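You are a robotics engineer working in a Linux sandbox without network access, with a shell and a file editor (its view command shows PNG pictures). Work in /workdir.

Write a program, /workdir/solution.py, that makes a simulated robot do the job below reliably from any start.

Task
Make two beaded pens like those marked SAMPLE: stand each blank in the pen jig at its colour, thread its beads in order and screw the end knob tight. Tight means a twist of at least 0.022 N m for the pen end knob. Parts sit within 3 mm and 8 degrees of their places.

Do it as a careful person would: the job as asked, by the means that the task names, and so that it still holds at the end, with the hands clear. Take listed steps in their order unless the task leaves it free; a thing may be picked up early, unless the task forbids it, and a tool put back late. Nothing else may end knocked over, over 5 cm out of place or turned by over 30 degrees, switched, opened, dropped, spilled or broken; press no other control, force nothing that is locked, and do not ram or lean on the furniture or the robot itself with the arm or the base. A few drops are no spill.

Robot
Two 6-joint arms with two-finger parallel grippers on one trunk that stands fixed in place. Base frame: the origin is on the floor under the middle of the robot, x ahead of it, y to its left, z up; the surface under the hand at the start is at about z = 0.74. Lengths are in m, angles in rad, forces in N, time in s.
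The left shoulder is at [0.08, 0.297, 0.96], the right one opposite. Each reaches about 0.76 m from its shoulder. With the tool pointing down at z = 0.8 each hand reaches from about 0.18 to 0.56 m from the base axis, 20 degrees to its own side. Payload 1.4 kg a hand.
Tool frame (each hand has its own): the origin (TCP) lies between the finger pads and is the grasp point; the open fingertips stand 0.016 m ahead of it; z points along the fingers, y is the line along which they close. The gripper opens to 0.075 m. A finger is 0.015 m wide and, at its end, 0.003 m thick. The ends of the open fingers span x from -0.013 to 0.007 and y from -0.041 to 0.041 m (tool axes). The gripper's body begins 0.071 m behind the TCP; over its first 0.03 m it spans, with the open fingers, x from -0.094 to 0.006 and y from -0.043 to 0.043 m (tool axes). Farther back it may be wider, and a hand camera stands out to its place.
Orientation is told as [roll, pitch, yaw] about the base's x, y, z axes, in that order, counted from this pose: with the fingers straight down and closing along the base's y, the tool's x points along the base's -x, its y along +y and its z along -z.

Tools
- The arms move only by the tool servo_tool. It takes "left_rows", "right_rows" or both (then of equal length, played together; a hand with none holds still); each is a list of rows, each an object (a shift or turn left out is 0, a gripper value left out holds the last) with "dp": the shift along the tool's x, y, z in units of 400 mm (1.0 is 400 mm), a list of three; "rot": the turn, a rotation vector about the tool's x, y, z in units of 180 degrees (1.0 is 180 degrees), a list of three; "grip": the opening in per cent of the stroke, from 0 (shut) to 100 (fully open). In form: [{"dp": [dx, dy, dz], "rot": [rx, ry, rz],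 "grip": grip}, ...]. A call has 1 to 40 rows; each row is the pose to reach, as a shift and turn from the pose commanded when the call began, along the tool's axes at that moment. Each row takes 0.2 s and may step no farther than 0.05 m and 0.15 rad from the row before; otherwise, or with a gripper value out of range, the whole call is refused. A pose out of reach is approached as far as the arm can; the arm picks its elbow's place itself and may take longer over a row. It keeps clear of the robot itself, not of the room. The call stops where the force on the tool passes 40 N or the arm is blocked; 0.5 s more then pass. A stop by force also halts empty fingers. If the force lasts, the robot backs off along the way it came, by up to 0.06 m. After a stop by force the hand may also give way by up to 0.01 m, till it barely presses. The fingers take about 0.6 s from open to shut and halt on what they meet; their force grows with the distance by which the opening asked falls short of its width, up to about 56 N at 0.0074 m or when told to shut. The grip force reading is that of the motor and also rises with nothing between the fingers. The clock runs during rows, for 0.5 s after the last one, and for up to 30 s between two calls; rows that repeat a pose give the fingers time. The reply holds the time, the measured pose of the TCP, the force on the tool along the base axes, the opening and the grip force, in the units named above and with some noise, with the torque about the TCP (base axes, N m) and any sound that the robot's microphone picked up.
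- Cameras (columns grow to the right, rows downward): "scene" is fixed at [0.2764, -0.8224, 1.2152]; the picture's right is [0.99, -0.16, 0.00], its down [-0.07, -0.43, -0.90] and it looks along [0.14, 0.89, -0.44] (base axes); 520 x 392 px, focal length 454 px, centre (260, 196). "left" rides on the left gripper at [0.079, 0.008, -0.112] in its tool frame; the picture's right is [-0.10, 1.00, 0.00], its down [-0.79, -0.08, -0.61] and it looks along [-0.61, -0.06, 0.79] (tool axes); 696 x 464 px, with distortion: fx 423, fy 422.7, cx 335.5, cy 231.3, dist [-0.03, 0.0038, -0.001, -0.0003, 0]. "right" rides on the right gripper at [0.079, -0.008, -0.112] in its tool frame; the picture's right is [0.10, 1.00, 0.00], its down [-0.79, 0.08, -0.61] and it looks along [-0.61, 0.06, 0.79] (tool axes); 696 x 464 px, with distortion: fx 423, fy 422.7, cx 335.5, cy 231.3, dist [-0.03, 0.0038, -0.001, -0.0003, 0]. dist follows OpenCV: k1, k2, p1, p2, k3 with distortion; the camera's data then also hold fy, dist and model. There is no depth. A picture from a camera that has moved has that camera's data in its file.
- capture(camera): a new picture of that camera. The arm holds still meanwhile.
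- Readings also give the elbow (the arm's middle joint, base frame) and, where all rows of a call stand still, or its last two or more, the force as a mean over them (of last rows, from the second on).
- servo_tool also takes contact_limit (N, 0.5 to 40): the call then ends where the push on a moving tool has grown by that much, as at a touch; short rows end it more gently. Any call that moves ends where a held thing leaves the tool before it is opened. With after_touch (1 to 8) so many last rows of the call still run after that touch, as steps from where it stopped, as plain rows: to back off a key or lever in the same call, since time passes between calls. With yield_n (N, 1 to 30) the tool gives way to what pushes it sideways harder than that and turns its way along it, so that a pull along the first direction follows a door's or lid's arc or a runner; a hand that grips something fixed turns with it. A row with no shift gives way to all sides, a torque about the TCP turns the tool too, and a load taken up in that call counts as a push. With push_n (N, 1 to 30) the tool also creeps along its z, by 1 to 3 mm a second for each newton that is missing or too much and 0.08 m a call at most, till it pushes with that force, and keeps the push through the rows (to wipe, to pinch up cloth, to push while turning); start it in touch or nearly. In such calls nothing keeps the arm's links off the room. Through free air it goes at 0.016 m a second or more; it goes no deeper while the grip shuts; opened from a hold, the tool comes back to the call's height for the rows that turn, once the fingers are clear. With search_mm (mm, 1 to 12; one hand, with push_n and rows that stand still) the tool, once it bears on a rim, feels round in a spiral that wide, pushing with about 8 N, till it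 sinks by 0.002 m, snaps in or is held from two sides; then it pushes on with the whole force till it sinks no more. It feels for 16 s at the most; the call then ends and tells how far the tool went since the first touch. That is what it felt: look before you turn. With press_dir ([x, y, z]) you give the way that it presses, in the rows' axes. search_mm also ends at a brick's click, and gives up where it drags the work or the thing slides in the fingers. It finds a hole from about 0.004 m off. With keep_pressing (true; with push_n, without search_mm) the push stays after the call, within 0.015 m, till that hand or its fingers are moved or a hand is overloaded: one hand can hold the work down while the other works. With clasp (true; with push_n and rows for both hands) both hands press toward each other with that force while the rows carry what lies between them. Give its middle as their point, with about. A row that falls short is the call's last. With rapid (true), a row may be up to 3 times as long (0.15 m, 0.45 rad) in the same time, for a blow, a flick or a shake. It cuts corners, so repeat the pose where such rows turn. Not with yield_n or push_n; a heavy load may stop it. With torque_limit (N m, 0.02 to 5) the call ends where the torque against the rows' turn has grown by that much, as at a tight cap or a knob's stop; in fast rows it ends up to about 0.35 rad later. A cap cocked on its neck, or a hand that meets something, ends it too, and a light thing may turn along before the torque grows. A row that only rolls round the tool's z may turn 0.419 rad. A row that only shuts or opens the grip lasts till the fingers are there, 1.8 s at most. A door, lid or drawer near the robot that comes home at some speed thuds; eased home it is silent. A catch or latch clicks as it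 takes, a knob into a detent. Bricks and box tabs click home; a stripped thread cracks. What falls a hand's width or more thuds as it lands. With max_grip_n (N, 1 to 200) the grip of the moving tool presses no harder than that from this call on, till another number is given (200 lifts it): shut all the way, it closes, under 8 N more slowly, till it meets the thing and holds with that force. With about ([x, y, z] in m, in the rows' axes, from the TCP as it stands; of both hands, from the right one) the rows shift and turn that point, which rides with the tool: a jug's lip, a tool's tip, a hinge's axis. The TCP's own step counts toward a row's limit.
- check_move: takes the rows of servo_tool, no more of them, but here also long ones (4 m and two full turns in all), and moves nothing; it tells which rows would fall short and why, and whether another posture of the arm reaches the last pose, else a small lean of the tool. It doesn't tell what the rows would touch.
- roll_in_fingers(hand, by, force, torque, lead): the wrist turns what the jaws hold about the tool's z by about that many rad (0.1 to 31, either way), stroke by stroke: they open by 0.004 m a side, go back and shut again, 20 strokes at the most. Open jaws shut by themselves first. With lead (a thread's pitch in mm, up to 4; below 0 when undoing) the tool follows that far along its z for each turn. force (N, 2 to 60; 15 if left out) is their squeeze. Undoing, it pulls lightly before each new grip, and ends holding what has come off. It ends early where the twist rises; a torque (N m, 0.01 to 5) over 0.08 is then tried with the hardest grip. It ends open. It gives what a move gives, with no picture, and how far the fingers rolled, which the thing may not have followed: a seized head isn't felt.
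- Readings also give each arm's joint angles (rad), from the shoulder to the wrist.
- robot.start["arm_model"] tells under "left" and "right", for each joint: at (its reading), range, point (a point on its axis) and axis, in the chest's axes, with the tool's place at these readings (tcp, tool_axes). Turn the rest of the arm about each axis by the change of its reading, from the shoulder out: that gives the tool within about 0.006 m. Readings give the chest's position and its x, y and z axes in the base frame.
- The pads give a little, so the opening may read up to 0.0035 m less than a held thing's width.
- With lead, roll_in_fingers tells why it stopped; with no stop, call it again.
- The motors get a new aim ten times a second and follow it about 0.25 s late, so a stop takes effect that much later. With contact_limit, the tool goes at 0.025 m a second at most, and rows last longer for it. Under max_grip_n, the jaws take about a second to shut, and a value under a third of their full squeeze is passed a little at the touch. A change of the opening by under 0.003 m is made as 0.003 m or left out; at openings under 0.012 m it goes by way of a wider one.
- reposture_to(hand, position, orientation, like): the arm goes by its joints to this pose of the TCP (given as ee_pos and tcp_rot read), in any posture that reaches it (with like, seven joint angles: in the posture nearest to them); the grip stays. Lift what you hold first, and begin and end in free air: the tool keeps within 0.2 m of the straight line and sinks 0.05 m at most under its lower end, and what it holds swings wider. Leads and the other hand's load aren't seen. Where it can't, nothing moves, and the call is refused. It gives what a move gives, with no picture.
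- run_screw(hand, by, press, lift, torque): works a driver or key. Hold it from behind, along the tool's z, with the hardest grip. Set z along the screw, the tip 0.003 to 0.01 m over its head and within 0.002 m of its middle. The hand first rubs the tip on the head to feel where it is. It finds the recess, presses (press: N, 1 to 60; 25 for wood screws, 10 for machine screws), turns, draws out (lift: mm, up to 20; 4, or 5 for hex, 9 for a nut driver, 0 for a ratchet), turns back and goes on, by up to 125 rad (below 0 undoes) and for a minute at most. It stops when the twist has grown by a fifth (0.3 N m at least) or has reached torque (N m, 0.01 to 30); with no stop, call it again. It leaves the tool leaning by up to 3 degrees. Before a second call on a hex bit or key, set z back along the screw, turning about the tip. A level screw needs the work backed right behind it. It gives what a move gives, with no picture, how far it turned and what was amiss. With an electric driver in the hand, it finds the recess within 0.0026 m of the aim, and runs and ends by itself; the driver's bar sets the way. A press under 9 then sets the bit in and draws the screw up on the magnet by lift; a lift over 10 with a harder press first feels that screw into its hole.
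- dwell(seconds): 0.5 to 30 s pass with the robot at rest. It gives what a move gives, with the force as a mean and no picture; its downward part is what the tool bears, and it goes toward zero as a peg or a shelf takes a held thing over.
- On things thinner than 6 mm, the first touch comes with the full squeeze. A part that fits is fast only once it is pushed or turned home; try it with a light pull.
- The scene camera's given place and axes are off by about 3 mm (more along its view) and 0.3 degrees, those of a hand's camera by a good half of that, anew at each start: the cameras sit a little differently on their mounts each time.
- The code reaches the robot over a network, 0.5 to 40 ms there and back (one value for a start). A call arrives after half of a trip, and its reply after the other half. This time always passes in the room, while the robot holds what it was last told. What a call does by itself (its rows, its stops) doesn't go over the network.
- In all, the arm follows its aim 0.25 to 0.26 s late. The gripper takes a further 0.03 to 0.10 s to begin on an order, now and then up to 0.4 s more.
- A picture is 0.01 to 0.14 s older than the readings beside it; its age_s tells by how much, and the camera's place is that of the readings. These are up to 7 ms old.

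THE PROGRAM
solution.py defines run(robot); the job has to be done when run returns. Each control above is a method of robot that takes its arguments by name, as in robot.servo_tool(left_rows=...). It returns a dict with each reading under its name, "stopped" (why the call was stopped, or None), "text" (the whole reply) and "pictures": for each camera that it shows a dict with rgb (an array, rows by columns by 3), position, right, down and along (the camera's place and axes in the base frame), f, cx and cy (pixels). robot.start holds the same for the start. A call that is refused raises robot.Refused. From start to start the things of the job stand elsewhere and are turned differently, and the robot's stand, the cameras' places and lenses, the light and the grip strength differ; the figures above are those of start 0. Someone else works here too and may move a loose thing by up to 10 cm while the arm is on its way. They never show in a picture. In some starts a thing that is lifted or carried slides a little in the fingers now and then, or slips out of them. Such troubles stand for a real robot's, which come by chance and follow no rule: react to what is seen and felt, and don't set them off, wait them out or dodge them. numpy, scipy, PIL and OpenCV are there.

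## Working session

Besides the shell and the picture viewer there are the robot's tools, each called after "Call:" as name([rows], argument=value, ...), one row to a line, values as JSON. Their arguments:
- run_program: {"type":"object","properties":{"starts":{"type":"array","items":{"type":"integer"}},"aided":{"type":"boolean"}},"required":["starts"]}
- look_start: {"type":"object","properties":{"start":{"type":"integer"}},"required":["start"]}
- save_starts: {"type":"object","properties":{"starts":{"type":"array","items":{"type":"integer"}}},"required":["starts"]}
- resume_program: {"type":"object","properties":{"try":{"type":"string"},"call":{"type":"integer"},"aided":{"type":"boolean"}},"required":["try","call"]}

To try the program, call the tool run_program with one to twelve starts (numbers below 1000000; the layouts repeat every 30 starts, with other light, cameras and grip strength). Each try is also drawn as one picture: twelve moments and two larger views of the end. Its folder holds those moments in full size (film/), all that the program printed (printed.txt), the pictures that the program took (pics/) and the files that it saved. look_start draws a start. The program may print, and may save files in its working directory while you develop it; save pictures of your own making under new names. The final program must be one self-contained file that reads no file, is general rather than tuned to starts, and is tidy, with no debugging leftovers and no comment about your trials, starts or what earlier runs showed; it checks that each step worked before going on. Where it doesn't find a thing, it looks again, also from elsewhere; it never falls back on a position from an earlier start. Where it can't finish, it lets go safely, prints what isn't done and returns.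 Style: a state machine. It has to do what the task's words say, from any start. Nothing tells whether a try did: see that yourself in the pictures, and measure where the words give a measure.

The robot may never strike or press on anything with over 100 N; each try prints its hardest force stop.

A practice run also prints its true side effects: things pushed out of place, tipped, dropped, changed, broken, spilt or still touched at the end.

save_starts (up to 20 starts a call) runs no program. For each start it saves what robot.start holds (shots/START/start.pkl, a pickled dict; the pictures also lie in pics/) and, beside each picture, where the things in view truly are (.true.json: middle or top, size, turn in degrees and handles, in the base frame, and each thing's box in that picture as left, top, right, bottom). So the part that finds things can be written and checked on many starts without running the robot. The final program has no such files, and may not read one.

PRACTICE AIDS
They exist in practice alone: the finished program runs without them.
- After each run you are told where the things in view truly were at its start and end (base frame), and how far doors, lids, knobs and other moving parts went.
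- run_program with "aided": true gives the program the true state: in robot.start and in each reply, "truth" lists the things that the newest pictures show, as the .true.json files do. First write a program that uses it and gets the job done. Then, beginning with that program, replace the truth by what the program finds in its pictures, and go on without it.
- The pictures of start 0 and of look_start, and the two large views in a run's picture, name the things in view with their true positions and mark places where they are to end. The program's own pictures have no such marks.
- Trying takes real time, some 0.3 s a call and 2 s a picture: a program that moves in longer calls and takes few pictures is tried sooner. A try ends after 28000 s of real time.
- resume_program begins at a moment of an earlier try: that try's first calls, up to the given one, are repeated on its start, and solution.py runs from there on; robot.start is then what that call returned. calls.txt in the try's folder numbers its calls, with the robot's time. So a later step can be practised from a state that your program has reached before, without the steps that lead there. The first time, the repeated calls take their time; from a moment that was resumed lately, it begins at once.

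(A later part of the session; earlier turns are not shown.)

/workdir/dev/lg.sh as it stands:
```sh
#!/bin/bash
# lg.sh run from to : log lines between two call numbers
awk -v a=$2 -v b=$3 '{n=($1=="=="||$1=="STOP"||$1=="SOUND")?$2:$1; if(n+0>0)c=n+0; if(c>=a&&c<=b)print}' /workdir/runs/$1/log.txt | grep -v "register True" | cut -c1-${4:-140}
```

View /workdir/tmp/a.png

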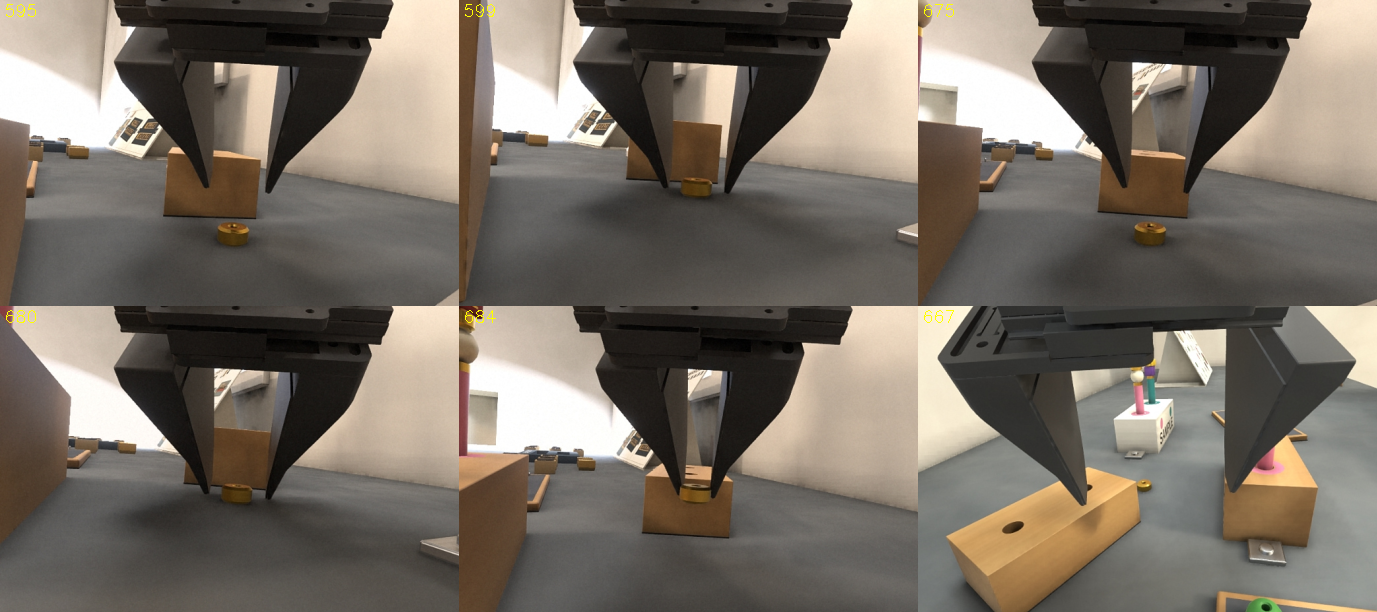

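```bash
cd /workdir; cat src/70_plan.py; grep -n "FINGER_SECTIONS\|^GRIP" -A3 src/20_arm.py | head -50
```

```text
# ---------------------------------------------------------------- planning

PITCHES = np.arange(20, 101, 5) * DEG       # at which the fingers can bring a part to the jig
BLANK_HOLDS = (0.023, 0.062, 0.09)          # on the barrel, and on the rod if that is out of reach
YAW_STEP = 7 * DEG
BACK_OFF = 0.04


def holding(point, R):
    return Pose(point - R @ GRIP, R)


def ahead(R):
    """The level direction in which a tool with these axes faces."""
    return unit(np.cross(R[:, 1], UP))


def headings(hand, pitch, points, space, gap, theirs):
    """The headings from which a hand can bring its grip to these points and back off from the last, each with its merit."""
    radial = heading(points[0] - hand.base)
    found = {}
    for turn in np.arange(-15, 16) * YAW_STEP:
        R = attitude(radial + turn, pitch)
        joints = [hand.joints_for(holding(point, R), 0.1) for point in points]
        if all(q is not None for q in joints):
            spheres = hand.spheres(joints[-1], gap)
            room = min(space.clearance(np.vstack([spheres, spheres - np.r_[BACK_OFF * ahead(R), 0]])),
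                       separation(spheres, theirs) - 0.006)
            if room > 0.005:
                found[radial + turn] = (25 * min(room, 0.02) + 2 * min(0.4, *map(hand.freedom, joints))
                                        - 150 * hand.strain(joints[-1]) - 0.3 * abs(turn))
    return found


def headings_from(hand, pose, centre, space, theirs):
    """The steps of a clockwise turn of the tool about an upright axis, as far as it is free, to a sixth of a turn."""
    turns = []
    for turn in -np.arange(1, 9) * YAW_STEP:
        q = hand.joints_for(pose.turned(rot_z(turn), centre), 0.07)
        if q is None or min(space.clearance(hand.spheres(q, 0.03)), separation(hand.spheres(q, 0.03), theirs)) < 0.003:
            break
        turns.append(turn)
    if not turns:
        raise Setback(f'the {hand.name} hand has no room to turn')
    return turns


def longest_stroke(yaws):
    """The first and the last heading of the longest clockwise run, of at most a third of a turn."""
    runs = [(first, last) for i, last in enumerate(yaws) for steps, first in enumerate(yaws[i:i + 18])
            if first - last < (steps + 0.5) * YAW_STEP]
    return max(runs, key=lambda run: run[0] - run[1] - 0.01 * abs(sum(run) / 2 - np.mean(yaws)), default=(0, 0))


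@dataclass
class Grasp:
    hand: Hand
    pose: Pose                  # of the tool, measured from the part's origin along the base axes
    width: float
    end: int                    # the end of the part that goes first
    delivery: np.ndarray        # the tool's axes at the jig; None where the part has to be set down first
    gap: float = FULL_GAP
    slack: float = 0.0          # the room around the open fingers


class Planner:
    """Chooses hands and poses that reach and keep clear of everything."""

    def __init__(self, rig, scene):
        self.rig, self.scene = rig, scene

    def resting(self, hand):
        other = self.rig.other(hand)
        return other.spheres(other.rest, FULL_GAP)

    def delivery(self, hand, pitch, name, kind, hold):
        """The merit of the best way to bring a part to its pen at this pitch, and the tool's axes; None if there is none."""
        low = STANDING + hold if kind.blank else TIP + kind.height / 2 - (0.004 if kind is KNOB else 0.02)
        points = [self.scene.on_axis(name, low + rise) for rise in (0.075 if kind.blank else 0.045, 0)]
        space = self.scene.space(name) if kind.blank else Space(self.scene.tall_solids(name))
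        found = headings(hand, pitch, points, space, 0.036, self.resting(hand))
        if not found:
            return None
        if kind is not KNOB:
            yaw = max(found, key=found.get)
            return found[yaw], attitude(yaw, pitch)
        first, last = longest_stroke(list(found))
        return (min(first - last, 1.6) + 0.3 * found[first], attitude(first, pitch)) if first - last > 0.9 else None

    def facing(self, hand, held, name):
        """The tool's axes for bringing a part, as it is held, to its pen; None if it has to be grasped anew."""
        x, y, z = held.axis
        pitch = math.atan2(-x, -z)
        if abs(y) > 0.25 or not PITCHES[0] - 0.1 < pitch < PITCHES[-1] + 0.1:
            return None
        best = self.delivery(hand, pitch, name, held.kind, held.pose.local(GRIP)[2])

    @staticmethod
    def closing_axes(part):
        """The directions across the bore along which the fingers can close on a part."""
        if part.kind.square:
            axes = [sign * part.pose.R[:, i] for i in (0, 1) for sign in (-1, 1)]
        else:
            flat = unit(np.cross(part.axis, UP + [1e-3, 0, 0]))
            axes = [rot_exp(turn * part.axis) @ flat for turn in np.arange(0, 360, 10) * DEG]
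        return [axis for axis in axes if abs(axis[2]) < 0.45]

    def direct_options(self, part, name):
        """Grasps with which the part can go straight to its pen, each with its merit."""
        deliveries = {}
        for y, end, pitch in itertools.product(self.closing_axes(part), part.kind.bores or (-1,), PITCHES):
            up = -end * part.axis
            R = np.array([np.cross(y, up), y, up]).T @ attitude(0, pitch)
            for hand, hold in itertools.product(self.rig.hands, BLANK_HOLDS if part.kind.blank else (0,)):
                option = self.option(hand, part, R, hold, end)
                if option:
                    key = hand, pitch, name, part.kind, hold
                    if key not in deliveries:
                        deliveries[key] = self.delivery(*key)
                    if deliveries[key]:
                        yield option[0] + deliveries[key][0], dataclasses.replace(option[1], delivery=deliveries[key][1])

    def any_options(self, part):
        """All grasps that may lift the part, each with its merit."""
        axes = self.closing_axes(part)
        if part.kind.points is BALL:
            axes = [attitude(turn * DEG, 0, roll * DEG)[:, 1] for turn in range(0, 360, 15) for roll in (0, -13, 13, -24, 24)]
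        elif abs(part.axis[2]) < 0.6 and not part.kind.blank:
            axes += [part.axis, -part.axis]
        for y, pitch, hand in itertools.product(axes, np.arange(-30, 61, 5) * DEG, self.rig.hands):
            forward = unit(np.cross(y, UP))
            option = self.option(hand, part, np.array([forward, y, np.cross(forward, y)]).T @ attitude(0, pitch), 0, -1)
            if option:
                yield option

    def option(self, hand, part, R, hold, end):
        """A grasp and its merit, if it is within reach."""
        pose = holding(hold * part.axis, R)
        q = hand.solve(pose.shifted(part.pose.p)) if R[2, 2] < -0.15 else None
        if q is None or hand.freedom(q) < 0.08:
            return None
        if part.kind.blank and pose.local(BLANK_TIP * part.axis)[2] < -0.05:
            return None
        on_rod = hold > BLANK_COLLAR
        width = 0.003 if on_rod else np.ptp(part.kind.points @ part.pose.R.T @ R[:, 1])
        pitch = math.atan2(R[:, 2] @ ahead(R), -R[2, 2])
        merit = (2 * min(hand.freedom(q), 0.35) - 200 * hand.strain(q) - 2 * abs(R[2, 1]) - 15 * hold
                 - 0.5 * abs(pitch - (1.0 if part.kind.blank and part.upright else 0.45))
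                 - 0.15 * abs(wrap(heading(ahead(R)) - heading(part.pose.p - hand.base))))
        return merit, Grasp(hand, pose, width, end, None)

    def fit_in(self, grasp, part, space, slack, stretch):
        """The grasp, raised or drawn back till the open fingers have slack all round; None if they would lose their hold first."""
        hand, R = grasp.hand, grasp.pose.R
        corners = part.kind.points @ part.pose.R.T
        reach = corners @ R[:, 1]
        touch = 0.0 if part.kind.points is BALL else corners[reach > reach.max() - 0.5 * MM, 2].max()
        most = 2 * MM if part.kind.blank and part.upright else touch + stretch
        gap = grasp.width + 2 * slack + (0.016 if part.kind.blank else 0.004)
        origin = self.scene.seat(part)
        joints = [hand.joints_for(grasp.pose.shifted(origin + rise * UP), 0.06) for rise in (0, lift_of(part))]
        if any(q is None for q in joints):
            return None
        spheres = hand.spheres(joints[0], gap)
        spheres[:, 3] += 4 * MM * (spheres[:, 3] > 0.0095)
        if separation(spheres, self.resting(hand)) < 0.02:
            return None
        spheres = spheres[(space.distances(spheres).min(1) < 0.008) | (spheres[:, 2] - spheres[:, 3] < TABLE + 0.002)]
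        shaken = np.vstack([spheres + np.r_[slack * rot_z(turn) @ ahead(R), 0] for turn in np.arange(4) * 90 * DEG])
        for back in (0, 2 * MM, 4 * MM) if grasp.delivery is None else (0,):
            for rise in np.arange(4 * MM if part.kind.square else MM, most + 1e-6, 0.8 * MM):
                shift = rise * UP - back * ahead(R)
                if max((touch * UP - shift) @ R[:, ::2] + [MM, 0]) > stretch:
                    break
                if not len(shaken) or space.clearance(shaken + np.r_[shift, 0]) > 0.4 * MM:
                    return dataclasses.replace(grasp, pose=grasp.pose.shifted(shift), gap=gap, slack=slack)
        return None

    def in_sight(self, grasp, part):
        eye = (grasp.pose @ grasp.hand.mount).p + 0.02 * UP
        beam = np.c_[part.pose.p + np.linspace(0.2, 0.9, 15)[:, None] * eye, np.full(15, 0.004)]
        return Space(self.scene.tall_solids(part)).clearance(beam, False) > 0

    def grasps(self, part, name, direct_only=False):
        """Unlike grasps of a part, the best first; a roomy one that needs a second grasp is preferred to a very tight direct one."""
        space = self.scene.space(part)
        ranked, found = {}, []
        for direct, slack, stretch in ((1, 5, 3), (1, 3, 3), (0, 4, 3), (1, 1.5, 4.5), (0, 1.5, 4.5), (1, 0.3, 6), (0, 0.3, 6)):
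            if not direct and (direct_only or part.kind.blank and part.upright):
                continue
            if direct not in ranked:
                options = self.direct_options(part, name) if direct else self.any_options(part)
                ranked[direct] = [grasp for _, grasp in
                                  sorted(options, key=lambda option: -option[0] - 0.8 * self.in_sight(option[1], part))]
            for grasp in ranked[direct]:
                if all(old.hand is not grasp.hand or norm(rot_log(old.pose.R.T @ grasp.pose.R)) > 0.5 for old in found):
                    grasp = self.fit_in(grasp, part, space, slack * MM, stretch * MM)
                    if grasp:
                        found.append(grasp)
                        yield grasp

    def grasp(self, part, name, direct_only=False):
        return next(self.grasps(part, name, direct_only), None)

    def hemmed_in(self, part, name, recipes):
        """Whether the finished pens would leave the fingers too little room for a part, and less than there is now."""
        if min(norm(level(part.pose.p - hole)) for hole in self.scene.holes.values()) > 0.2:
            return False
        finished = copy.copy(self.scene)
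        finished.pens = {name: recipe[:-1] for name, recipe in recipes.items()}
        later = Planner(self.rig, finished).grasp(part, name)
        if later and later.slack > 2 * MM:
            return False
        now = self.grasp(part, name)
        return bool(now) and (not later or later.slack < now.slack)

    def set_down(self, hand, held, name):
        """A tool pose that rests the held part on a free spot, if possible so that it can go to its pen from there."""
        space = self.scene.space()
        spots = np.array([(x, y, TABLE + 0.002, 0) for x in np.arange(0.3, 0.46, 0.015) for y in np.arange(-0.2, 0.21, 0.02)])
        worth = np.minimum(space.distances(spots).min(1), 0.06) - 0.15 * norm(spots[:, :2] - [0.35, 0])
        tool = hand.pose
        part = tool @ held.pose
        ups = [] if held.kind.square else [unit(np.cross(part.R[:, 2], np.cross(part.R[:, 2], tool.R[:, 2])))]
        if not held.kind.blank:
            ups += [UP] + [sign * part.R[:, i] for sign in (-1, 1) for i in ((0, 1, 2) if held.kind.square else (2,))]
        options = []
        for up in ups:
            for spot, turn in itertools.product(spots[np.argsort(-worth)[:30:6], :2], np.arange(0, 360, 20) * DEG):
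                R = rot_z(turn) @ swing(up, UP) @ part.R
                placed = Part(held.kind, Pose(np.r_[spot, TABLE - (held.kind.points @ R[2]).min()], R), quality=2.0)
                pose = placed.pose @ held.pose.inverse()
                joints = [hand.joints_for(pose.shifted(rise * UP), 0.1) for rise in (0.004, 0.06)]
                if all(q is not None for q in joints):
                    spheres = hand.spheres(joints[0], 0.04, loaded=True)
                    room = min(space.clearance(spheres, False), separation(spheres, self.resting(hand)) - 0.02)
                    drop = max(0.0, -Space().clearance(hand.spheres(joints[0], 0.04)))
                    if room > 0.006 and drop < 0.012:
                        merit = (placed.upright - 2 * held.kind.unsteadiness(R[None])[0] + 20 * min(room, 0.03)
                                 + min(hand.freedom(joints[0]), 0.4) - 400 * drop)
                        options.append((merit, pose.shifted(drop * UP), placed))
        if not options:
            raise Setback(f'no free spot for the {held.kind.name}')
        options.sort(key=lambda option: -option[0])
        good = (option for option in options[:36:3] if self.grasp(option[2], name, direct_only=True))
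        return next(good, options[0])[1:]

    def screwing(self, name):
        """The hand that turns the knob, its pitch and stroke, and the pose in which the other holds the barrel."""
        space = Space(self.scene.tall_solids(name))
        knob = [self.scene.on_axis(name, TIP + rise) for rise in (0.035, 0.002)]
        barrel = self.scene.on_axis(name, JIG_TOP + 0.0145)
        options = []
        for worker, pitch in itertools.product(self.rig.hands, np.array([62, 66, 70]) * DEG):
            holder = self.rig.other(worker)
            holds = headings(holder, pitch, [barrel], self.scene.space(name), 0.036, self.resting(holder))
            for yaw in sorted(holds, key=holds.get)[::-1][:8:2]:
                hold = holding(barrel - 0.0035 * ahead(attitude(yaw, pitch)), attitude(yaw, pitch))
                q = holder.joints_for(hold)
                if q is None:
                    continue
                for slope in np.array([25, 35, 45, 60]) * DEG:
                    yaws = headings(worker, slope, knob, space, 0.03, holder.spheres(q, 0.034))
                    first, last = longest_stroke([own for own in yaws if (own - yaw) * holder.side > 25 * DEG])
                    merit = first - last + 0.5 * holds[yaw] + 5 * pitch - 0.4 * abs(slope - 0.6)
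                    options.append((merit, worker, slope, first, last, hold))
        options = [option for option in options if option[3] - option[4] > 0.5]
        if not options:
            raise Setback(f'no room to screw the {name} pen tight')
        return max(options, key=lambda option: option[0])[1:]


def lift_of(part):
    """How far a part is raised to get it clear of its place."""
    return 0.075 if part.kind.blank else 0.05
14:GRIP = np.array([0.001, 0.0, 0.0095])       # where a held part sits between the pads
15-# Sections through a finger in tool axes: z, x of the back edge, x of the front edge, thickness.
16:FINGER_SECTIONS = np.array([[FINGER_TIP, -0.0058, 0.006, 0.0028], [-0.011, -0.0262, 0.006, 0.0073],
17-                            [-0.035, -0.050, 0.007, 0.022], [-0.052, -0.094, 0.007, 0.035],
18-                            [-0.062, -0.094, 0.007, 0.035]])
19-
--
22:    return np.array([[x, sign * (gap / 2 + y), z] for z, back, front, thick in FINGER_SECTIONS[first:last]
23-                     for x in (back, front) for y in (0, thick)])
24-
25-
--
30:        back, front, thick = (np.interp(-z, -FINGER_SECTIONS[:, 0], FINGER_SECTIONS[:, i]) for i in (1, 2, 3))
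31-        radius = min(thick / 2, 0.009)
32-        count = math.ceil((front - back - 2 * radius) / (1.8 * radius)) + 1
33-        for x in np.linspace(back + radius, front - radius, count):
```

```bash
cd /workdir; sed -n 110,333p src/30_rig.py
```

```text
            hand.told = hand.read.copy()

    def other(self, hand):
        return self.right if hand is self.left else self.left

    def note(self, reply):
        self.reply = reply
        self.thuds += 'thud' in reply.get('text', '')
        for hand in self.hands:
            R = Rotation.from_euler('xyz', reply[f'{hand.name}_tcp_rot']).as_matrix() @ FINGERS_DOWN
            pose = Pose(np.array(reply[f'{hand.name}_ee_pos'], float), R)
            q = np.array(reply[f'{hand.name}_joint angles'], float)[[0, 1, 3, 4, 5, 6]]
            tool, points, axes = hand.chain(q)
            jacobian = np.vstack([np.cross(axes, tool.p - points).T / 0.15, axes.T / 0.7, np.eye(6)])
            q += np.linalg.lstsq(jacobian, np.r_[(pose.p - tool.p) / 0.15, rot_log(R @ tool.R.T) / 0.7, np.zeros(6)],
                                 rcond=None)[0]
            if hand.read is not None:
                hand.lag = float(np.clip(hand.lag + (q[0] - hand.read[0]) / JOINT_PLAY[0], -1, 1))
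            hand.read = q
            hand.gap = reply[f'{hand.name}_finger_gap']

    def look(self, name):
        return View(self.robot.capture(camera=name)['pictures'][name], name, self.hands)

    @staticmethod
    def rows(hand, path, gap=None):
        origin = hand.chain(hand.told)[0].inverse()
        steps = [origin @ hand.chain(q)[0] for q in path]
        grip = {} if gap is None else {'grip': float(np.clip(100 * gap / FULL_GAP, 0, 100))}
        rows, last = [], np.zeros(3)
        for step in steps:
            turn = rot_log(step.R) / math.pi
            last = turn - 2 * unit(turn) if norm(turn - last) > 1.5 else turn       # no jump at half a turn
            rows.append({'dp': (step.p / 0.4).tolist(), 'rot': last.tolist(), **grip})
        return {f'{hand.name}_rows': rows}

    @staticmethod
    def short_rows(hand, reply):
        """The rows, counted from 1, of which a reply says that a hand falls short."""
        found = re.search(hand.name + r' hand (?:would fall short|out of reach)[^:]*: row ([\d, ]+)', reply['text'])
        return [int(row) for row in re.findall(r'\d+', found[1])] if found else []

    def playable(self, hand, path):
        """How many of these waypoints the robot's own guard lets a hand reach."""
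        return min(self.short_rows(hand, self.robot.check_move(**self.rows(hand, path))), default=len(path) + 1) - 1

    def allows(self, hand, path):
        path = path[::-math.ceil(len(path) / 40)][::-1]
        return self.playable(hand, path) == len(path)

    def send(self, paths, gaps=None, **options):
        """Play joint paths of equal length, one row a waypoint. Returns why the robot stopped, if it did."""
        for first in range(0, max(map(len, paths.values())), 40):
            pieces = {hand: path[first:first + 40] for hand, path in paths.items()}
            rows = collections.ChainMap(*(self.rows(hand, piece, (gaps or {}).get(hand)) for hand, piece in pieces.items()))
            self.note(self.robot.servo_tool(**rows, **options))
            short = [hand for hand in pieces if self.short_rows(hand, self.reply)]
            why = self.reply['stopped'] or short and 'it fell short'
            for hand, piece in pieces.items():
                hand.adrift |= bool(why)
                if hand in short or why and 'measured' in why:
                    hand.told = hand.read.copy()
                else:
                    hand.told = self.progress(hand, [hand.told] + piece) if why else piece[-1].copy()
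            if why:
                return why
        return None

    def anchor(self, hand):
        """Command the pose at which a hand in free air is meant to be, so that later rows count from a known pose."""
        if hand.adrift:
            pose = hand.chain(hand.told)[0]
            angles = Rotation.from_matrix(pose.R @ FINGERS_DOWN).as_euler('xyz')
            with contextlib.suppress(self.robot.Refused):
                self.note(self.robot.reposture_to(hand=hand.name, position=pose.p.tolist(), orientation=angles.tolist(),
                                                  like=list(self.reply[f'{hand.name}_joint angles'])))
                hand.adrift = False

    @staticmethod
    def progress(hand, path):
        """The point of a joint path at which a stopped hand stands."""
        fine = np.concatenate([np.linspace(a, b, 25) for a, b in zip(path, path[1:])])
        here = hand.chain(hand.read)[0].p
        return min(fine, key=lambda q: norm(hand.chain(q)[0].p - here) + 0.01 * norm(q - hand.read))

    @staticmethod
    def sweep(hand, start, end, step=0.035):
        """Waypoints on the straight joint path, each within a row's reach of the one before."""
        count = 1
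        while True:
            path = list(np.linspace(start, end, count + 1))
            tools = [hand.chain(q)[0] for q in path]
            excess = max(max(norm(b.p - a.p) / step, norm(rot_log(a.R.T @ b.R)) / 0.135)
                         for a, b in zip(tools, tools[1:]))
            if excess <= 1:
                return path[1:]
            count = max(count + 1, int(count * excess))

    def move_together(self, targets, gaps=None):
        paths = {hand: self.sweep(hand, hand.told, q) for hand, q in targets.items()}
        length = max(map(len, paths.values()))
        return self.send({hand: list(np.linspace(hand.told, q, length + 1)[1:]) for hand, q in targets.items()}, gaps)

    def route(self, hand, goal, space, gap, berth, detours):
        """Corners of a joint path to goal that keeps clear of the solids and a berth from the other arm; None if there is none.

        With detours, so many random poses near both ends are tried as well, and the way may be narrower."""
        other = self.other(hand)
        theirs = other.spheres(other.told, other.gap, loaded=True)

        def room(q):
            spheres = hand.spheres(q, gap, loaded=True)
            return min(space.clearance(spheres), separation(spheres, theirs) - berth)

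        ends = [(hand.pose_at(q), room(q)) for q in (hand.told, goal)]
        margin = 0.012 if detours else 0.02

        def free(a, b):
            for q in self.sweep(hand, a, b, 0.008):
                tcp = hand.pose_at(q).p
                if room(q) < min(margin, *(left - MM + 10 * margin * norm(tcp - end.p) for end, left in ends)):
                    return False
            return True

        corners = [hand.told, goal, hand.rest, hand.solve(Pose(np.array([0.4, 0.25 * hand.side, 1.05]), attitude(0, 0.8)))]
        poses = [end.shifted(rise * UP - back * unit(level(end.p - hand.base)))
                 for (end, _), rise, back in itertools.product(ends, (0, 0.05, 0.12, 0.23), (0, 0.06, 0.14)) if rise + back]
        poses += [Pose(end.p + 0.06 * noise[:3] + 0.03 * UP, end.R @ rot_exp(0.15 * noise[3:]))
                  for end, _ in ends for noise in np.random.default_rng(0).normal(size=(detours, 6))]
        corners += [q for q in map(hand.joints_for, poses) if q is not None and room(q) > 0.008]
        places = np.array([np.r_[hand.pose_at(q).p, 0.1 * q] for q in corners])
        cost = cdist(places, places) + 0.05
        checked = set()
        while True:
            before = shortest_path(cost, indices=0, return_predecessors=True)[1]
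            if before[1] < 0:
                return None
            way = [1]
            while way[0]:
                way.insert(0, before[way[0]])
            legs = [leg for leg in zip(way, way[1:]) if leg not in checked]
            blocked = next((leg for leg in legs if not free(corners[leg[0]], corners[leg[1]]) or checked.add(leg)), None)
            if blocked is None:
                return [corners[k] for k in way[1:]]
            cost[blocked] = cost[blocked[::-1]] = np.inf

    def travel(self, hand, goal, space, gap=None, detours=60):
        """Take a hand to goal on a free way that the robot's guard allows. False if there is none."""
        for count, berth in itertools.product(sorted({0, detours}), (0.008, 0.04)):
            corners = self.route(hand, goal, space, max(hand.gap, gap or 0), berth, count) or []
            path = [q for start, end in zip([hand.told] + corners, corners) for q in self.sweep(hand, start, end) + [end]]
            if path and self.allows(hand, path):
                stopped = self.send({hand: path}, {hand: gap})
                if stopped:
                    raise Setback(f'the {hand.name} hand was stopped: {stopped}')
                return True
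        return False

    def line(self, hand, start, end, step):
        """Joint waypoints that take the tool straight from one pose to another."""
        count = max(1, math.ceil(max(norm(end.p - start.p) / step, norm(rot_log(start.R.T @ end.R)) / 0.1)))
        return [hand.reach(start.toward(end, t)) for t in np.linspace(0, 1, count + 1)[1:]]

    def glide(self, hand, *poses, step=0.01, **options):
        path = []
        for start, end in zip((hand.aim,) + poses, poses):
            path += self.line(hand, start, end, step)
        return self.send({hand: path}, **options)

    def settle(self, hand, goal, tolerance, hop=0.016, tries=8):
        """Come down on goal again and again, aiming off by what friction took, till the tool stands there.

        Returns the goal, raised if the tool bears on something before it gets there."""
        target, above = hand.reach(goal), hand.reach(goal.shifted(hop * UP))
        bias, highs = np.zeros(6), []
        for attempt in range(tries):
            path = self.sweep(hand, hand.told, above + bias) + list(np.linspace(above, target, 3) + bias)
            if self.send({hand: path}):
                raise Setback(f'the {hand.name} hand was stopped')
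            miss = hand.pose.apply(GRIP) - goal.apply(GRIP)
            if norm(miss * [1, 1, 0.35]) < tolerance * (1 + 0.15 * attempt):
                break
            highs = highs[-2:] + [miss[2]]
            if attempt >= 2 and min(highs) > 0.003 and np.ptp(highs) < 0.0012:
                return self.settle(hand, goal.shifted((miss[2] + 0.5 * MM) * UP), tolerance, hop, tries - 1)
            bias -= (0.8 if attempt < 2 else 0.5) * (hand.read - target)
        return goal

    def grip(self, hand, gap, **options):
        self.send({hand: [hand.told]}, {hand: gap}, **options)

    def viewpoints(self, hand, target, space, merit, ranges, slopes, other_at=()):
        """Joint angles from which the hand's camera sees target, the best by merit(sight line, range) first, if it has any.

        They leave room for the other hand at all the poses other_at, and look past it at the first of these."""
        other = self.other(hand)
        theirs = [other.spheres(q, other.gap) for q in map(other.reach, other_at)] or [other.spheres(other.told, other.gap)]
        apart = space.distances(np.r_[target, 0.004][None])[0] > 0
        options = []
        for bearing, slope, reach in itertools.product(np.arange(0, 360, 12) * DEG, slopes, ranges):
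            sight = attitude(bearing, math.pi / 2 - slope)
            worth = merit(sight[:, 2], reach)
            if worth is None:
                continue
            for dip, lean in itertools.product((0.15, -0.08, -0.3), (0, -0.45, 0.45)):
                R = sight @ rot_z(lean) @ rot_y(dip - math.asin(hand.mount.R[0, 2]))
                pose = Pose(target - reach * sight[:, 2] - R @ hand.mount.p, R)
                q = hand.solve(pose)
                if q is not None and hand.freedom(q) > 0.12:
                    cost = 0.1 * (abs(lean) + abs(dip)) + 0.03 * norm(q - hand.told) + 120 * hand.strain(q)
                    options.append((worth - cost, pose, sight[:, 2], reach))
        options.sort(key=lambda option: -option[0])
        for first in range(0, len(options), 150):
            posts = []
            for worth, pose, sight, reach in options[first:first + 150]:
                q = hand.joints_for(pose)
                beam = np.array([(*(target - d * sight), 0.004 + 0.03 * d) for d in np.arange(0.01, reach, 0.006)])
                if q is not None and (space.distances(beam)[:, apart] > 0).all() and separation(beam[4:], theirs[0]) > 0:
                    spheres = hand.spheres(q, FULL_GAP)
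                    berth = min(separation(spheres, each) for each in theirs)
                    if berth > 0.025 and space.clearance(spheres) > 0.015:
                        posts.append((worth + 15 * min(berth, 0.055), q))
            yield from (q for _, q in sorted(posts, key=lambda post: -post[0]))
```

```bash
cd /workdir; cat > tmp/t.py <<'E'
import glob,re,collections,numpy as np
rows=[]
for d in sorted(glob.glob('/workdir/runs/0*'))[:]:
    if int(d.split('/')[-1][:3])<33: continue
    try: L=open(d+'/log.txt').read().split('\n')
    except: continue
    st=None;g=None
    for i,l in enumerate(L):
        if l.startswith('=='): st=l.split();g=None;grasp=None
        if st and st[2]=='pick':
            if l.startswith('   grasp'): grasp=l.strip()
            if ' grip ' in l: g=l
            if l.startswith('pick:'): rows.append((d[14:],st[1],''.join(st[3:5]),grasp,g,None,l))
            m=re.search(r'follow_held n1 q(\S+) seen\S+ loc\[(.*?)\]',l)
            if m and g:
                nxt=' '.join(L[i+1:i+6]);rows.append((d[14:],st[1],''.join(st[3:5]),grasp,g,np.array(m[2].split(),float),'LOST' if 'left the tool' in nxt else ''))
K={"('pink',0)":'ball',"('pink',4)":'ball',"('teal',4)":'ball',"('pink',1)":'gold',"('pink',3)":'gold',"('teal',3)":'gold',"('pink',2)":'book',"('teal',0)":'cube',"('teal',1)":'daisy',"('teal',2)":'barrel',"('pink',5)":'knob',"('teal',5)":'knob'}
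by=collections.defaultdict(list)
for r in rows:
    if r[2] in K: by[K[r[2]]].append(r)
for k,R in by.items():
    P=np.array([r[5] for r in R if r[5] is not None]);print(k,len(R),'miss',sum(r[5] is None for r in R),'x',np.percentile(P[:,0],[0,10,50,90,100]),'z',np.percentile(P[:,2],[0,10,50,90,100]))
    for r in R:
        if r[5] is None or r[6] or r[5][0]>6 or r[5][2]>15.5: print('    ',*r[:4],(r[4] or '').strip(),r[5],r[6][:70])
E
python tmp/t.py; grep -n "^FINGER_TIP" src/20_arm.py
```

```text
ball 97 miss 5 x [-1.7   0.3   1.45  2.69  9.8 ] z [ 7.9   9.2  10.2  11.29 14.7 ]
     035_start31 123 ('pink',0) grasp right 40/54 g14 z4>29/20 133 grip 15.1 F15.1 z755.9 [ 9.8  3.2 14.7] 
     035_start37 56 ('teal',4) grasp right 0/30 g14 z1>27/30  None pick: the green ball is hidden
     035_start37 108 ('teal',4) grasp right 0/30 g14 z3>27/30  None pick: the green ball is hidden
     035_start37 597 ('teal',4) grasp None  None pick: the fingers cannot get at the green ball
     035_start37 652 ('teal',4) grasp None  None pick: the fingers cannot get at the green ball
     039_start63 588 ('teal',4) grasp right -50/35 g14 z1>16/35  None pick: no free way for the right hand
cube 36 miss 0 x [-0.1   0.45  1.5   2.6   4.  ] z [ 9.7  10.9  12.05 13.25 18.2 ]
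     039_start62 398 ('teal',0) grasp left 24/4 g7 z11>-2/95 408 grip 14.6 F15.8 z755.2 [ 1.1 -0.3 18.2] 
daisy 31 miss 0 x [0.9 1.6 2.9 3.8 4.3] z [10.6 11.4 12.3 13.7 15.1]
barrel 31 miss 0 x [-1.6 -0.8  0.2  2.1  2.7] z [ 8.5  8.9 10.5 11.6 14.3]
gold 100 miss 10 x [-2.9   2.9   3.95  5.43  9.4 ] z [ 9.8  11.8  13.35 14.31 16.8 ]
     035_start33 811 ('teal',3) grasp right -10/25 g14 z4>16/25 821 grip 14.4 F13.9 z746.5 [ 6.3  0.  14.4] 
     035_start35 419 ('pink',3) grasp right 10/40 g14 z4>29/40 429 grip 0.0 F39.1 z744.4 None pick: the fingers did not close on the gold spacer as expected
     035_start48 409 ('pink',1) grasp left -70/30 g14 z4>-39/30 421 grip 0.0 F40.0 z751.9 None pick: the fingers did not close on the gold spacer as expected
     038_start60 560 ('teal',3) grasp right 0/25 g14 z4>27/25  None pick: the gold spacer is no longer where it was
     039_start63 313 ('pink',3) grasp right 10/25 g14 z4>24/25 325 grip 14.5 F13.4 z757.3 [ 7.2  0.1 12.3] 
     039_start65 868 ('teal',3) grasp right 50/25 g14 z4>22/25  None pick: the gold spacer is no longer where it was
     039_start76 562 ('teal',3) grasp left -130/18 g5 z10>8/90  None pick: no free way for the left hand
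     039_start76 635 ('teal',3) grasp left -122/28 g7 z9>-20/80 656 grip 14.0 F15.8 z758.0 [ 3.8  0.1 16.8] 
     039_start78 574 ('pink',1) grasp right 40/25 g14 z4>29/25 586 grip 14.9 F14.7 z751.3 [ 2.1  0.3 16. ] 
     041_start47 188 ('pink',1) grasp right -20/25 g14 z4>24/25 200 grip 14.4 F16.3 z748.2 [ 6.2  0.3 12. ] 
     041_start50 581 ('pink',3) grasp right 0/25 g14 z4>29/25  None pick: the gold spacer is no longer where it was
     043_start44 194 ('pink',1) grasp right 10/30 g14 z4>38/30 207 grip 14.6 F15.0 z754.2 [ 6.3 -0.1 11.6] 
     049_start34 305 ('pink',3) grasp right 40/40 g14 z4>34/40 318 grip 14.6 F16.8 z744.7 [ 6.4 -0.5 10.6] 
     049_start51 303 ('pink',3) grasp right 90/45 g14 z4>34/45  None pick: the right hand was stopped
     049_start51 535 ('teal',3) grasp right 90/45 g14 z4>27/45 550 grip 0.0 F24.7 z753.2 None pick: the fingers did not close on the gold spacer as expected
     049_start54 221 ('pink',1) grasp right 50/25 g14 z4>24/25 234 grip 0.0 F41.6 z750.9 None pick: the fingers did not close on the gold spacer as expected
     049_start55 587 ('teal',3) grasp right 50/50 g14 z3>37/50 601 grip 0.6 F0.6 z754.3 None pick: the fingers did not close on the gold spacer as expected
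     049_start55 667 ('pink',3) grasp right 60/50 g14 z4>28/50 682 grip 14.4 F13.3 z755.9 [ 9.4 -0.5  9.8] LOST
book 32 miss 0 x [-2.5  -0.29  1.4   2.78  4.8 ] z [ 8.7  10.51 12.1  12.59 16.6 ]
     049_start39 290 ('pink',2) grasp left -33/50 g14 z13>-43/50 304 grip 17.3 F16.2 z756.8 [ 4.8 -0.  16.6] 
knob 64 miss 10 x [-3.1   0.73  2.05  3.51  9.1 ] z [ 8.4  9.4 10.5 12.  12.2]
     035_start35 950 ('teal',5) grasp right 50/45 g5 z1>RELAY  None pick: the end knob is hidden
     039_start76 747 ('pink',5) grasp right 50/40 g14 z1>90/40 774 grip 13.3 F16.9 z755.9 [ 8.3 -0.7  8.4] 
     039_start76 1250 ('pink',5) grasp None  None pick: the fingers cannot get at the end knob
     039_start76 1322 ('pink',5) grasp right 50/50 g7 z1>RELAY 1340 grip 0.0 F45.4 z745.3 None pick: the fingers did not close on the end knob as expected
     039_start78 844 ('teal',5) grasp right 40/45 g14 z1>85/45 872 grip 13.2 F14.6 z747.6 [ 9.1  0.2 11.5] 
     039_start78 1125 ('teal',5) grasp right 10/25 g14 z1>78/25 1134 grip 16.7 F15.3 z749.7 None pick: the fingers did not close on the end knob as expected
     039_start78 1218 ('teal',5) grasp right 10/25 g14 z1>78/25 1227 grip 16.7 F14.3 z749.9 None pick: the fingers did not close on the end knob as expected
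     043_start36 851 ('teal',5) None  None pick: the fingers cannot get at the end knob
     043_start36 915 ('teal',5) None  None pick: the fingers cannot get at the end knob
     043_start36 995 ('teal',5) None  None pick: the fingers cannot get at the end knob
     043_start36 1064 ('teal',5) None  None pick: the fingers cannot get at the end knob
     043_start45 947 ('teal',5) grasp left -142/-20 g14 z2>19/70 962 grip 13.5 F14.7 z751.4 None pick: the left hand was stopped: stopped in row 7 (left hand): the hel
13:FINGER_TIP = 0.0153
```

```bash
cd /workdir; sh dev/lg.sh 049_start54 215 236; grep "^2[23][0-9] r" runs/049_start54/moves.txt | cut -c1-170; sh dev/lg.sh 049_start51 535 552;  grep "^5[345][0-9] r" runs/049_start51/moves.txt | cut -c1-170; sh dev/lg.sh 049_start51 303 322 200;  grep "^3[01][0-9] r" runs/049_start51/moves.txt | cut -c1-170; rm -f tmp/a.png; python dev/ov.py 4 follow_loose 049_start54:221-236 049_start51:535-552 035_start48:409-422 035_start35:419-430
```

```text
   221 locate cream ball None
   221 locate white barrel None
   221 locate end knob None
   221 locate gold spacer q1.84 at[346.2   2.9 745.7] tilt0 e[-0.8  0.9  1.7] T0
   221 locate yellow daisy q1.01 at[346.9   3.4 742.7] tilt0 e[-146.1  423.4  -10.3] T0
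== 221 pick ('pink', 1) t294 real425
   grasp right 50/25 g14 z4>24/25
   225 follow_loose d[ 0.9  1.6 -1.4] e[0.1 2.6 0.3] T0
   226 settle n1 miss[-0.7  0.8  2.4]
   227 follow_loose d[ 0.2  1.9 -1.3] e[-0.6  2.8  0.5] T0
   231 settle n4 miss[-2.  -0.7  2.1]
   232 follow_loose d[ 0.5  0.2 -0.1] e[-0.1  3.   0.3] T0
   234 grip 0.0 F41.6 z750.9
pick: the fingers did not close on the gold spacer as expected
== 235 recover ('pink', 1) t311 real437
220 r 15 t294.1 grip [347.    5.  785.5] lag [ 0.4 -1.5  0.7] dq [-0.06, -0.38, 0.52, -0.3, -0.0, -0.09] gap75.0 F [-0.9, -2.1, 0.3] 
223 r 15 t299.5 grip [344.    3.3 797.9] lag [-2.2  0.2 -2.1] dq [0.21, 0.19, 0.21, -0.15, 0.28, 0.21] gap30.0 F [3.1, 4.2, -0.9] 
226 r 4 t301.1 grip [346.4   5.4 772.9] lag [-0.7  0.7  2.3] dq [0.12, -0.44, 0.15, 0.09, 0.28, 0.13] gap30.0 F [-0.5, 0.1, 0.9] 
228 r 4 t302.6 grip [346.6   5.6 751.4] lag [0.3 0.7 2.7] dq [0.09, -0.46, 0.12, 0.04, 0.26, 0.08] gap30.0 F [-0.1, -0.2, 1.8] 
229 r 4 t303.9 grip [346.    5.8 751.2] lag [0.  1.2 4.6] dq [0.16, -0.7, -0.08, 0.55, 0.28, 0.19] gap30.0 F [-2.4, -2.6, 4.2] 
230 r 4 t305.3 grip [344.8   4.8 751. ] lag [-1.3  0.7  6.5] dq [0.15, -0.99, -0.27, 1.44, 0.22, 0.19] gap30.0 F [-1.0, -1.0, 3.8] 
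231 r 4 t306.6 grip [344.3   4.1 750.7] lag [-2.3 -0.3  7.3] dq [0.07, -1.08, -0.53, 2.32, 0.02, 0.12] gap30.0 F [-3.4, -2.2, 5.9] 
233 r 2 t307.8 grip [344.3   4.2 750.7] lag [-2.3 -0.4  9.3] dq [0.03, -1.4, -0.58, 2.7, -0.08, 0.16] gap30.0 F [-2.8, -2.8, 7.7] 
234 r 1 t310.0 grip [348.9  10.3 750.9] lag [2.4 5.8 9.5] dq [0.02, -1.2, -0.29, 0.2, -0.43, 0.17] gap0.0 F [-1.0, -1.0, 5.7] {'max_grip_n': 18.0}
235 r 1 t310.9 grip [355.2   5.2 751.1] lag [8.7 0.7 9.7] dq [-0.42, -1.11, -0.59, 0.48, 1.09, -0.2] gap30.0 F [0.2, -2.3, 5.6] 
236 r 7 t312.9 grip [347.4   2.1 789. ] lag [ 0.9 -2.6 -2.5] dq [-0.08, 0.43, -0.19, 0.3, 0.29, -0.18] gap30.0 F [-2.0, -2.1, -0.4] 
238 r 10 t315.7 grip [ 451.1 -107.3  844.4] lag [-1.4  1.8 -2.7] dq [0.13, 0.37, 0.1, -0.26, -0.16, -0.16] gap74.6 F [1.2, 0.3, -1.3] 
   535 locate cream ball None
   535 locate white barrel None
   535 locate end knob None
   535 locate gold spacer q1.72 at[ 552.1 -116.7  741.4] tilt0 e[-1.9  2.3 -2.6] T0
   535 locate yellow daisy q0.95 at[ 552.2 -117.3  741.6] tilt0 e[  53.2  -42.3 -112.4] T0
== 535 pick ('teal', 3) t651 real735
   grasp right 90/45 g14 z4>27/45
   539 follow_loose d[-0.7  0.9  1.4] e[-2.6  3.2 -1.3] T0
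   540 settle n1 miss[ 0.6 -0.2  3.5]
   541 follow_loose d[-0.2  1.5  0.4] e[-2.   3.9 -2.2] T0
   TEXT 543 the right forearm leant on something, up to 7 N
   TEXT 544 the right forearm leant on something, up to 10 N
   TEXT 545 the right forearm leant on something, up to 13 N
   TEXT 546 the right forearm leant on something, up to 13 N
   547 settle n2 miss[ 0.1 -0.4  2. ]
   547 settle n6 miss[ 0.1 -0.4  7.2] RAISED
   548 follow_loose d[ 0.1  1.1 -1. ] e[-1.9  4.9 -3.2] T0
   TEXT 549 the right forearm leant on something, up to 5 N
   TEXT 550 the right forearm leant on something, up to 7 N
   550 grip 0.0 F24.7 z753.2
   TEXT 551 the right forearm leant on something, up to 5 N
pick: the fingers did not close on the gold spacer as expected
== 551 recover ('teal', 3) t675 real750
   TEXT 552 the right forearm leant on something, up to 5 N
531 r 15 t642.4 grip [ 530.6 -146.9  801.9] lag [1.  1.  1.2] dq [0.06, -0.04, -0.19, 0.02, 0.23, -0.01] gap74.6 F [0.9, 0.4, 1.3] 
534 r 37 t651.4 grip [ 550.5 -136.6  784.9] lag [1.5 0.9 2.8] dq [-0.08, -0.22, -0.19, 0.06, -0.07, 0.07] gap74.6 F [0.3, -0.7, 0.2] 
537 r 35 t661.1 grip [ 552.7 -115.9  795.5] lag [ 0.7  0.8 -0. ] dq [-0.07, -0.02, 0.12, -0.4, -0.12, -0.04] gap31.1 F [-6.1, -1.6, 0.9] 
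540 r 4 t662.6 grip [ 552.  -116.   772.4] lag [ 0.8 -0.2  3.5] dq [-0.07, -0.2, -0.44, 0.66, -0.12, -0.04] gap31.1 F [-6.7, -1.0, 0.5] 
542 r 4 t664.1 grip [ 552.3 -115.7  750.4] lag [ 0.5 -0.5  4.5] dq [0.01, -0.79, 0.55, -0.18, -0.1, 0.04] gap31.1 F [-2.3, -1.4, 0.8] 
543 r 4 t665.5 grip [ 551.1 -115.8  751. ] lag [-0.5 -0.3  8.7] dq [0.01, -1.28, 0.47, 0.63, -0.22, 0.17] gap31.1 F [-1.9, 0.8, 2.1] 
544 r 4 t666.8 grip [ 549.6 -116.2  751.7] lag [-2.7 -0.5 13.5] dq [-0.04, -1.67, -0.02, 2.32, -0.31, 0.15] gap31.1 F [-7.3, -1.3, 4.0] 
545 r 4 t668.1 grip [ 551.2 -116.   750.6] lag [-2.3 -0.6 15.3] dq [-0.01, -1.97, 0.13, 2.27, -0.32, 0.21] gap31.1 F [-9.5, -1.5, 4.7] 
546 r 4 t669.4 grip [ 553.1 -115.6  755.8] lag [ 1.3 -0.4  4.8] dq [-0.2, -0.57, 0.01, 0.24, -0.07, 0.03] gap31.1 F [-9.9, 0.2, 3.5] 
547 r 4 t670.8 grip [ 552.1 -115.5  753.2] lag [ 1.6 -1.3  5.9] dq [-0.11, -0.63, -0.14, 0.6, -0.14, -0.25] gap31.1 F [-11.1, -2.4, 2.2] 
549 r 2 t671.9 grip [ 552.  -115.2  753.1] lag [ 1.7 -1.   7.9] dq [-0.07, -0.84, -0.23, 0.87, -0.12, -0.18] gap31.1 F [-3.8, -1.1, 2.5] 
550 r 1 t674.3 grip [ 553.2 -114.5  753.2] lag [ 2.9 -0.4  8. ] dq [-0.12, -0.98, 0.14, -0.01, -0.24, 0.27] gap0.0 F [-4.7, -1.2, 1.9] {'max_grip_n': 18.0}
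551 r 1 t675.2 grip [ 553.3 -114.5  753. ] lag [ 3.  -0.3  7.8] dq [-0.14, -0.94, 0.14, -0.07, -0.24, 0.28] gap30.0 F [-3.6, -0.3, 1.9] 
552 r 7 t677.1 grip [ 549.5 -115.3  791.1] lag [-0.6 -1.1 -4.1] dq [-0.19, 0.48, 0.13, -0.3, -0.24, 0.2] gap30.0 F [-0.3, -0.1, -1.4] 
554 r 4 t678.6 grip [ 495.  -125.6  874. ] lag [-0.5 -2.7 -4.7] dq [-0.16, 0.17, 0.73, -0.61, 0.17, 0.05] gap75.0 F [2.9, -0.2, 0.7] 
557 r 14 t682.2 grip [450.8 -89.9 876.6] lag [-0.4 -0.6 -2. ] dq [0.06, 0.27, -0.08, 0.21, 0.04, 0.22] gap75.0 F [1.8, 0.1, 0.3] 
   303 locate cream ball None
   303 locate white barrel None
   303 locate end knob None
   303 locate gold spacer q1.90 at[ 552.3 -116.7  741.5] tilt0 e[-1.7  2.3 -2.5] T0
   303 locate yellow daisy None
== 303 pick ('pink', 3) t377 real478
   grasp right 90/45 g14 z4>34/45
   307 follow_loose d[ 0.2 -0.7  1.3] e[-1.4  1.6 -1.3] T0
   308 settle n1 miss[1.  3.1 3.4]
   309 follow_loose d[ 0.2 -0.4  0.7] e[-1.5  2.  -1.8] T0
   STOP 310 stopped in row 3 (right hand): the arm was blocked; the commanded pose is now the measured one
   TEXT 310 the right forearm leant on something, up to 20 N
pick: the right hand was stopped
== 310 recover ('pink', 3) t383 real483
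   321 shows_part pink 2 True
== 321 survey ('pink', 3) t398 real494
302 r 28 t376.6 grip [ 537.  -149.3  801.1] lag [0.1 1.7 1.4] dq [0.16, -0.23, 0.11, -0.16, 0.2, -0.03] gap75.0 F [0.2, 0.6, 0.9] 
305 r 6 t380.3 grip [ 551.6 -113.4  796.4] lag [-0.5  3.3  0.7] dq [0.23, -0.16, 0.2, -0.4, -0.09, 0.25] gap45.2 F [5.6, -0.7, -0.2] 
308 r 4 t381.8 grip [ 553.6 -114.3  772.4] lag [1.2 3.1 3.5] dq [0.17, -0.38, 0.02, -0.32, -0.11, 0.14] gap30.2 F [0.2, -0.3, 0.1] 
310 r 4 t382.9 grip [ 554.3 -114.2  766. ] lag [ 0.1 -0.2  0. ] dq [0.0, 0.0, 0.0, 0.0, 0.0, 0.0] gap30.2 F [-0.5, 0.6, 0.2] 
311 r 7 t384.8 grip [ 551.5 -114.7  811. ] lag [-2.6 -0.7 -4.9] dq [0.09, 0.23, 0.66, -0.37, -0.01, 0.07] gap30.2 F [1.0, -0.3, -1.1] 
314 r 15 t389.6 grip [504.2 -54.1 878.3] lag [-1.8 -1.8  2.3] dq [-0.11, -0.57, 0.43, 0.27, -0.29, -0.02] gap74.6 F [-2.2, -0.6, -0.1] 
317 r 21 t394.6 grip [450.9 -18.  881.7] lag [0.2 1.6 3.3] dq [0.31, -0.24, -0.31, 0.29, 0.27, 0.29] gap74.6 F [0.1, -0.6, 0.0] 
```

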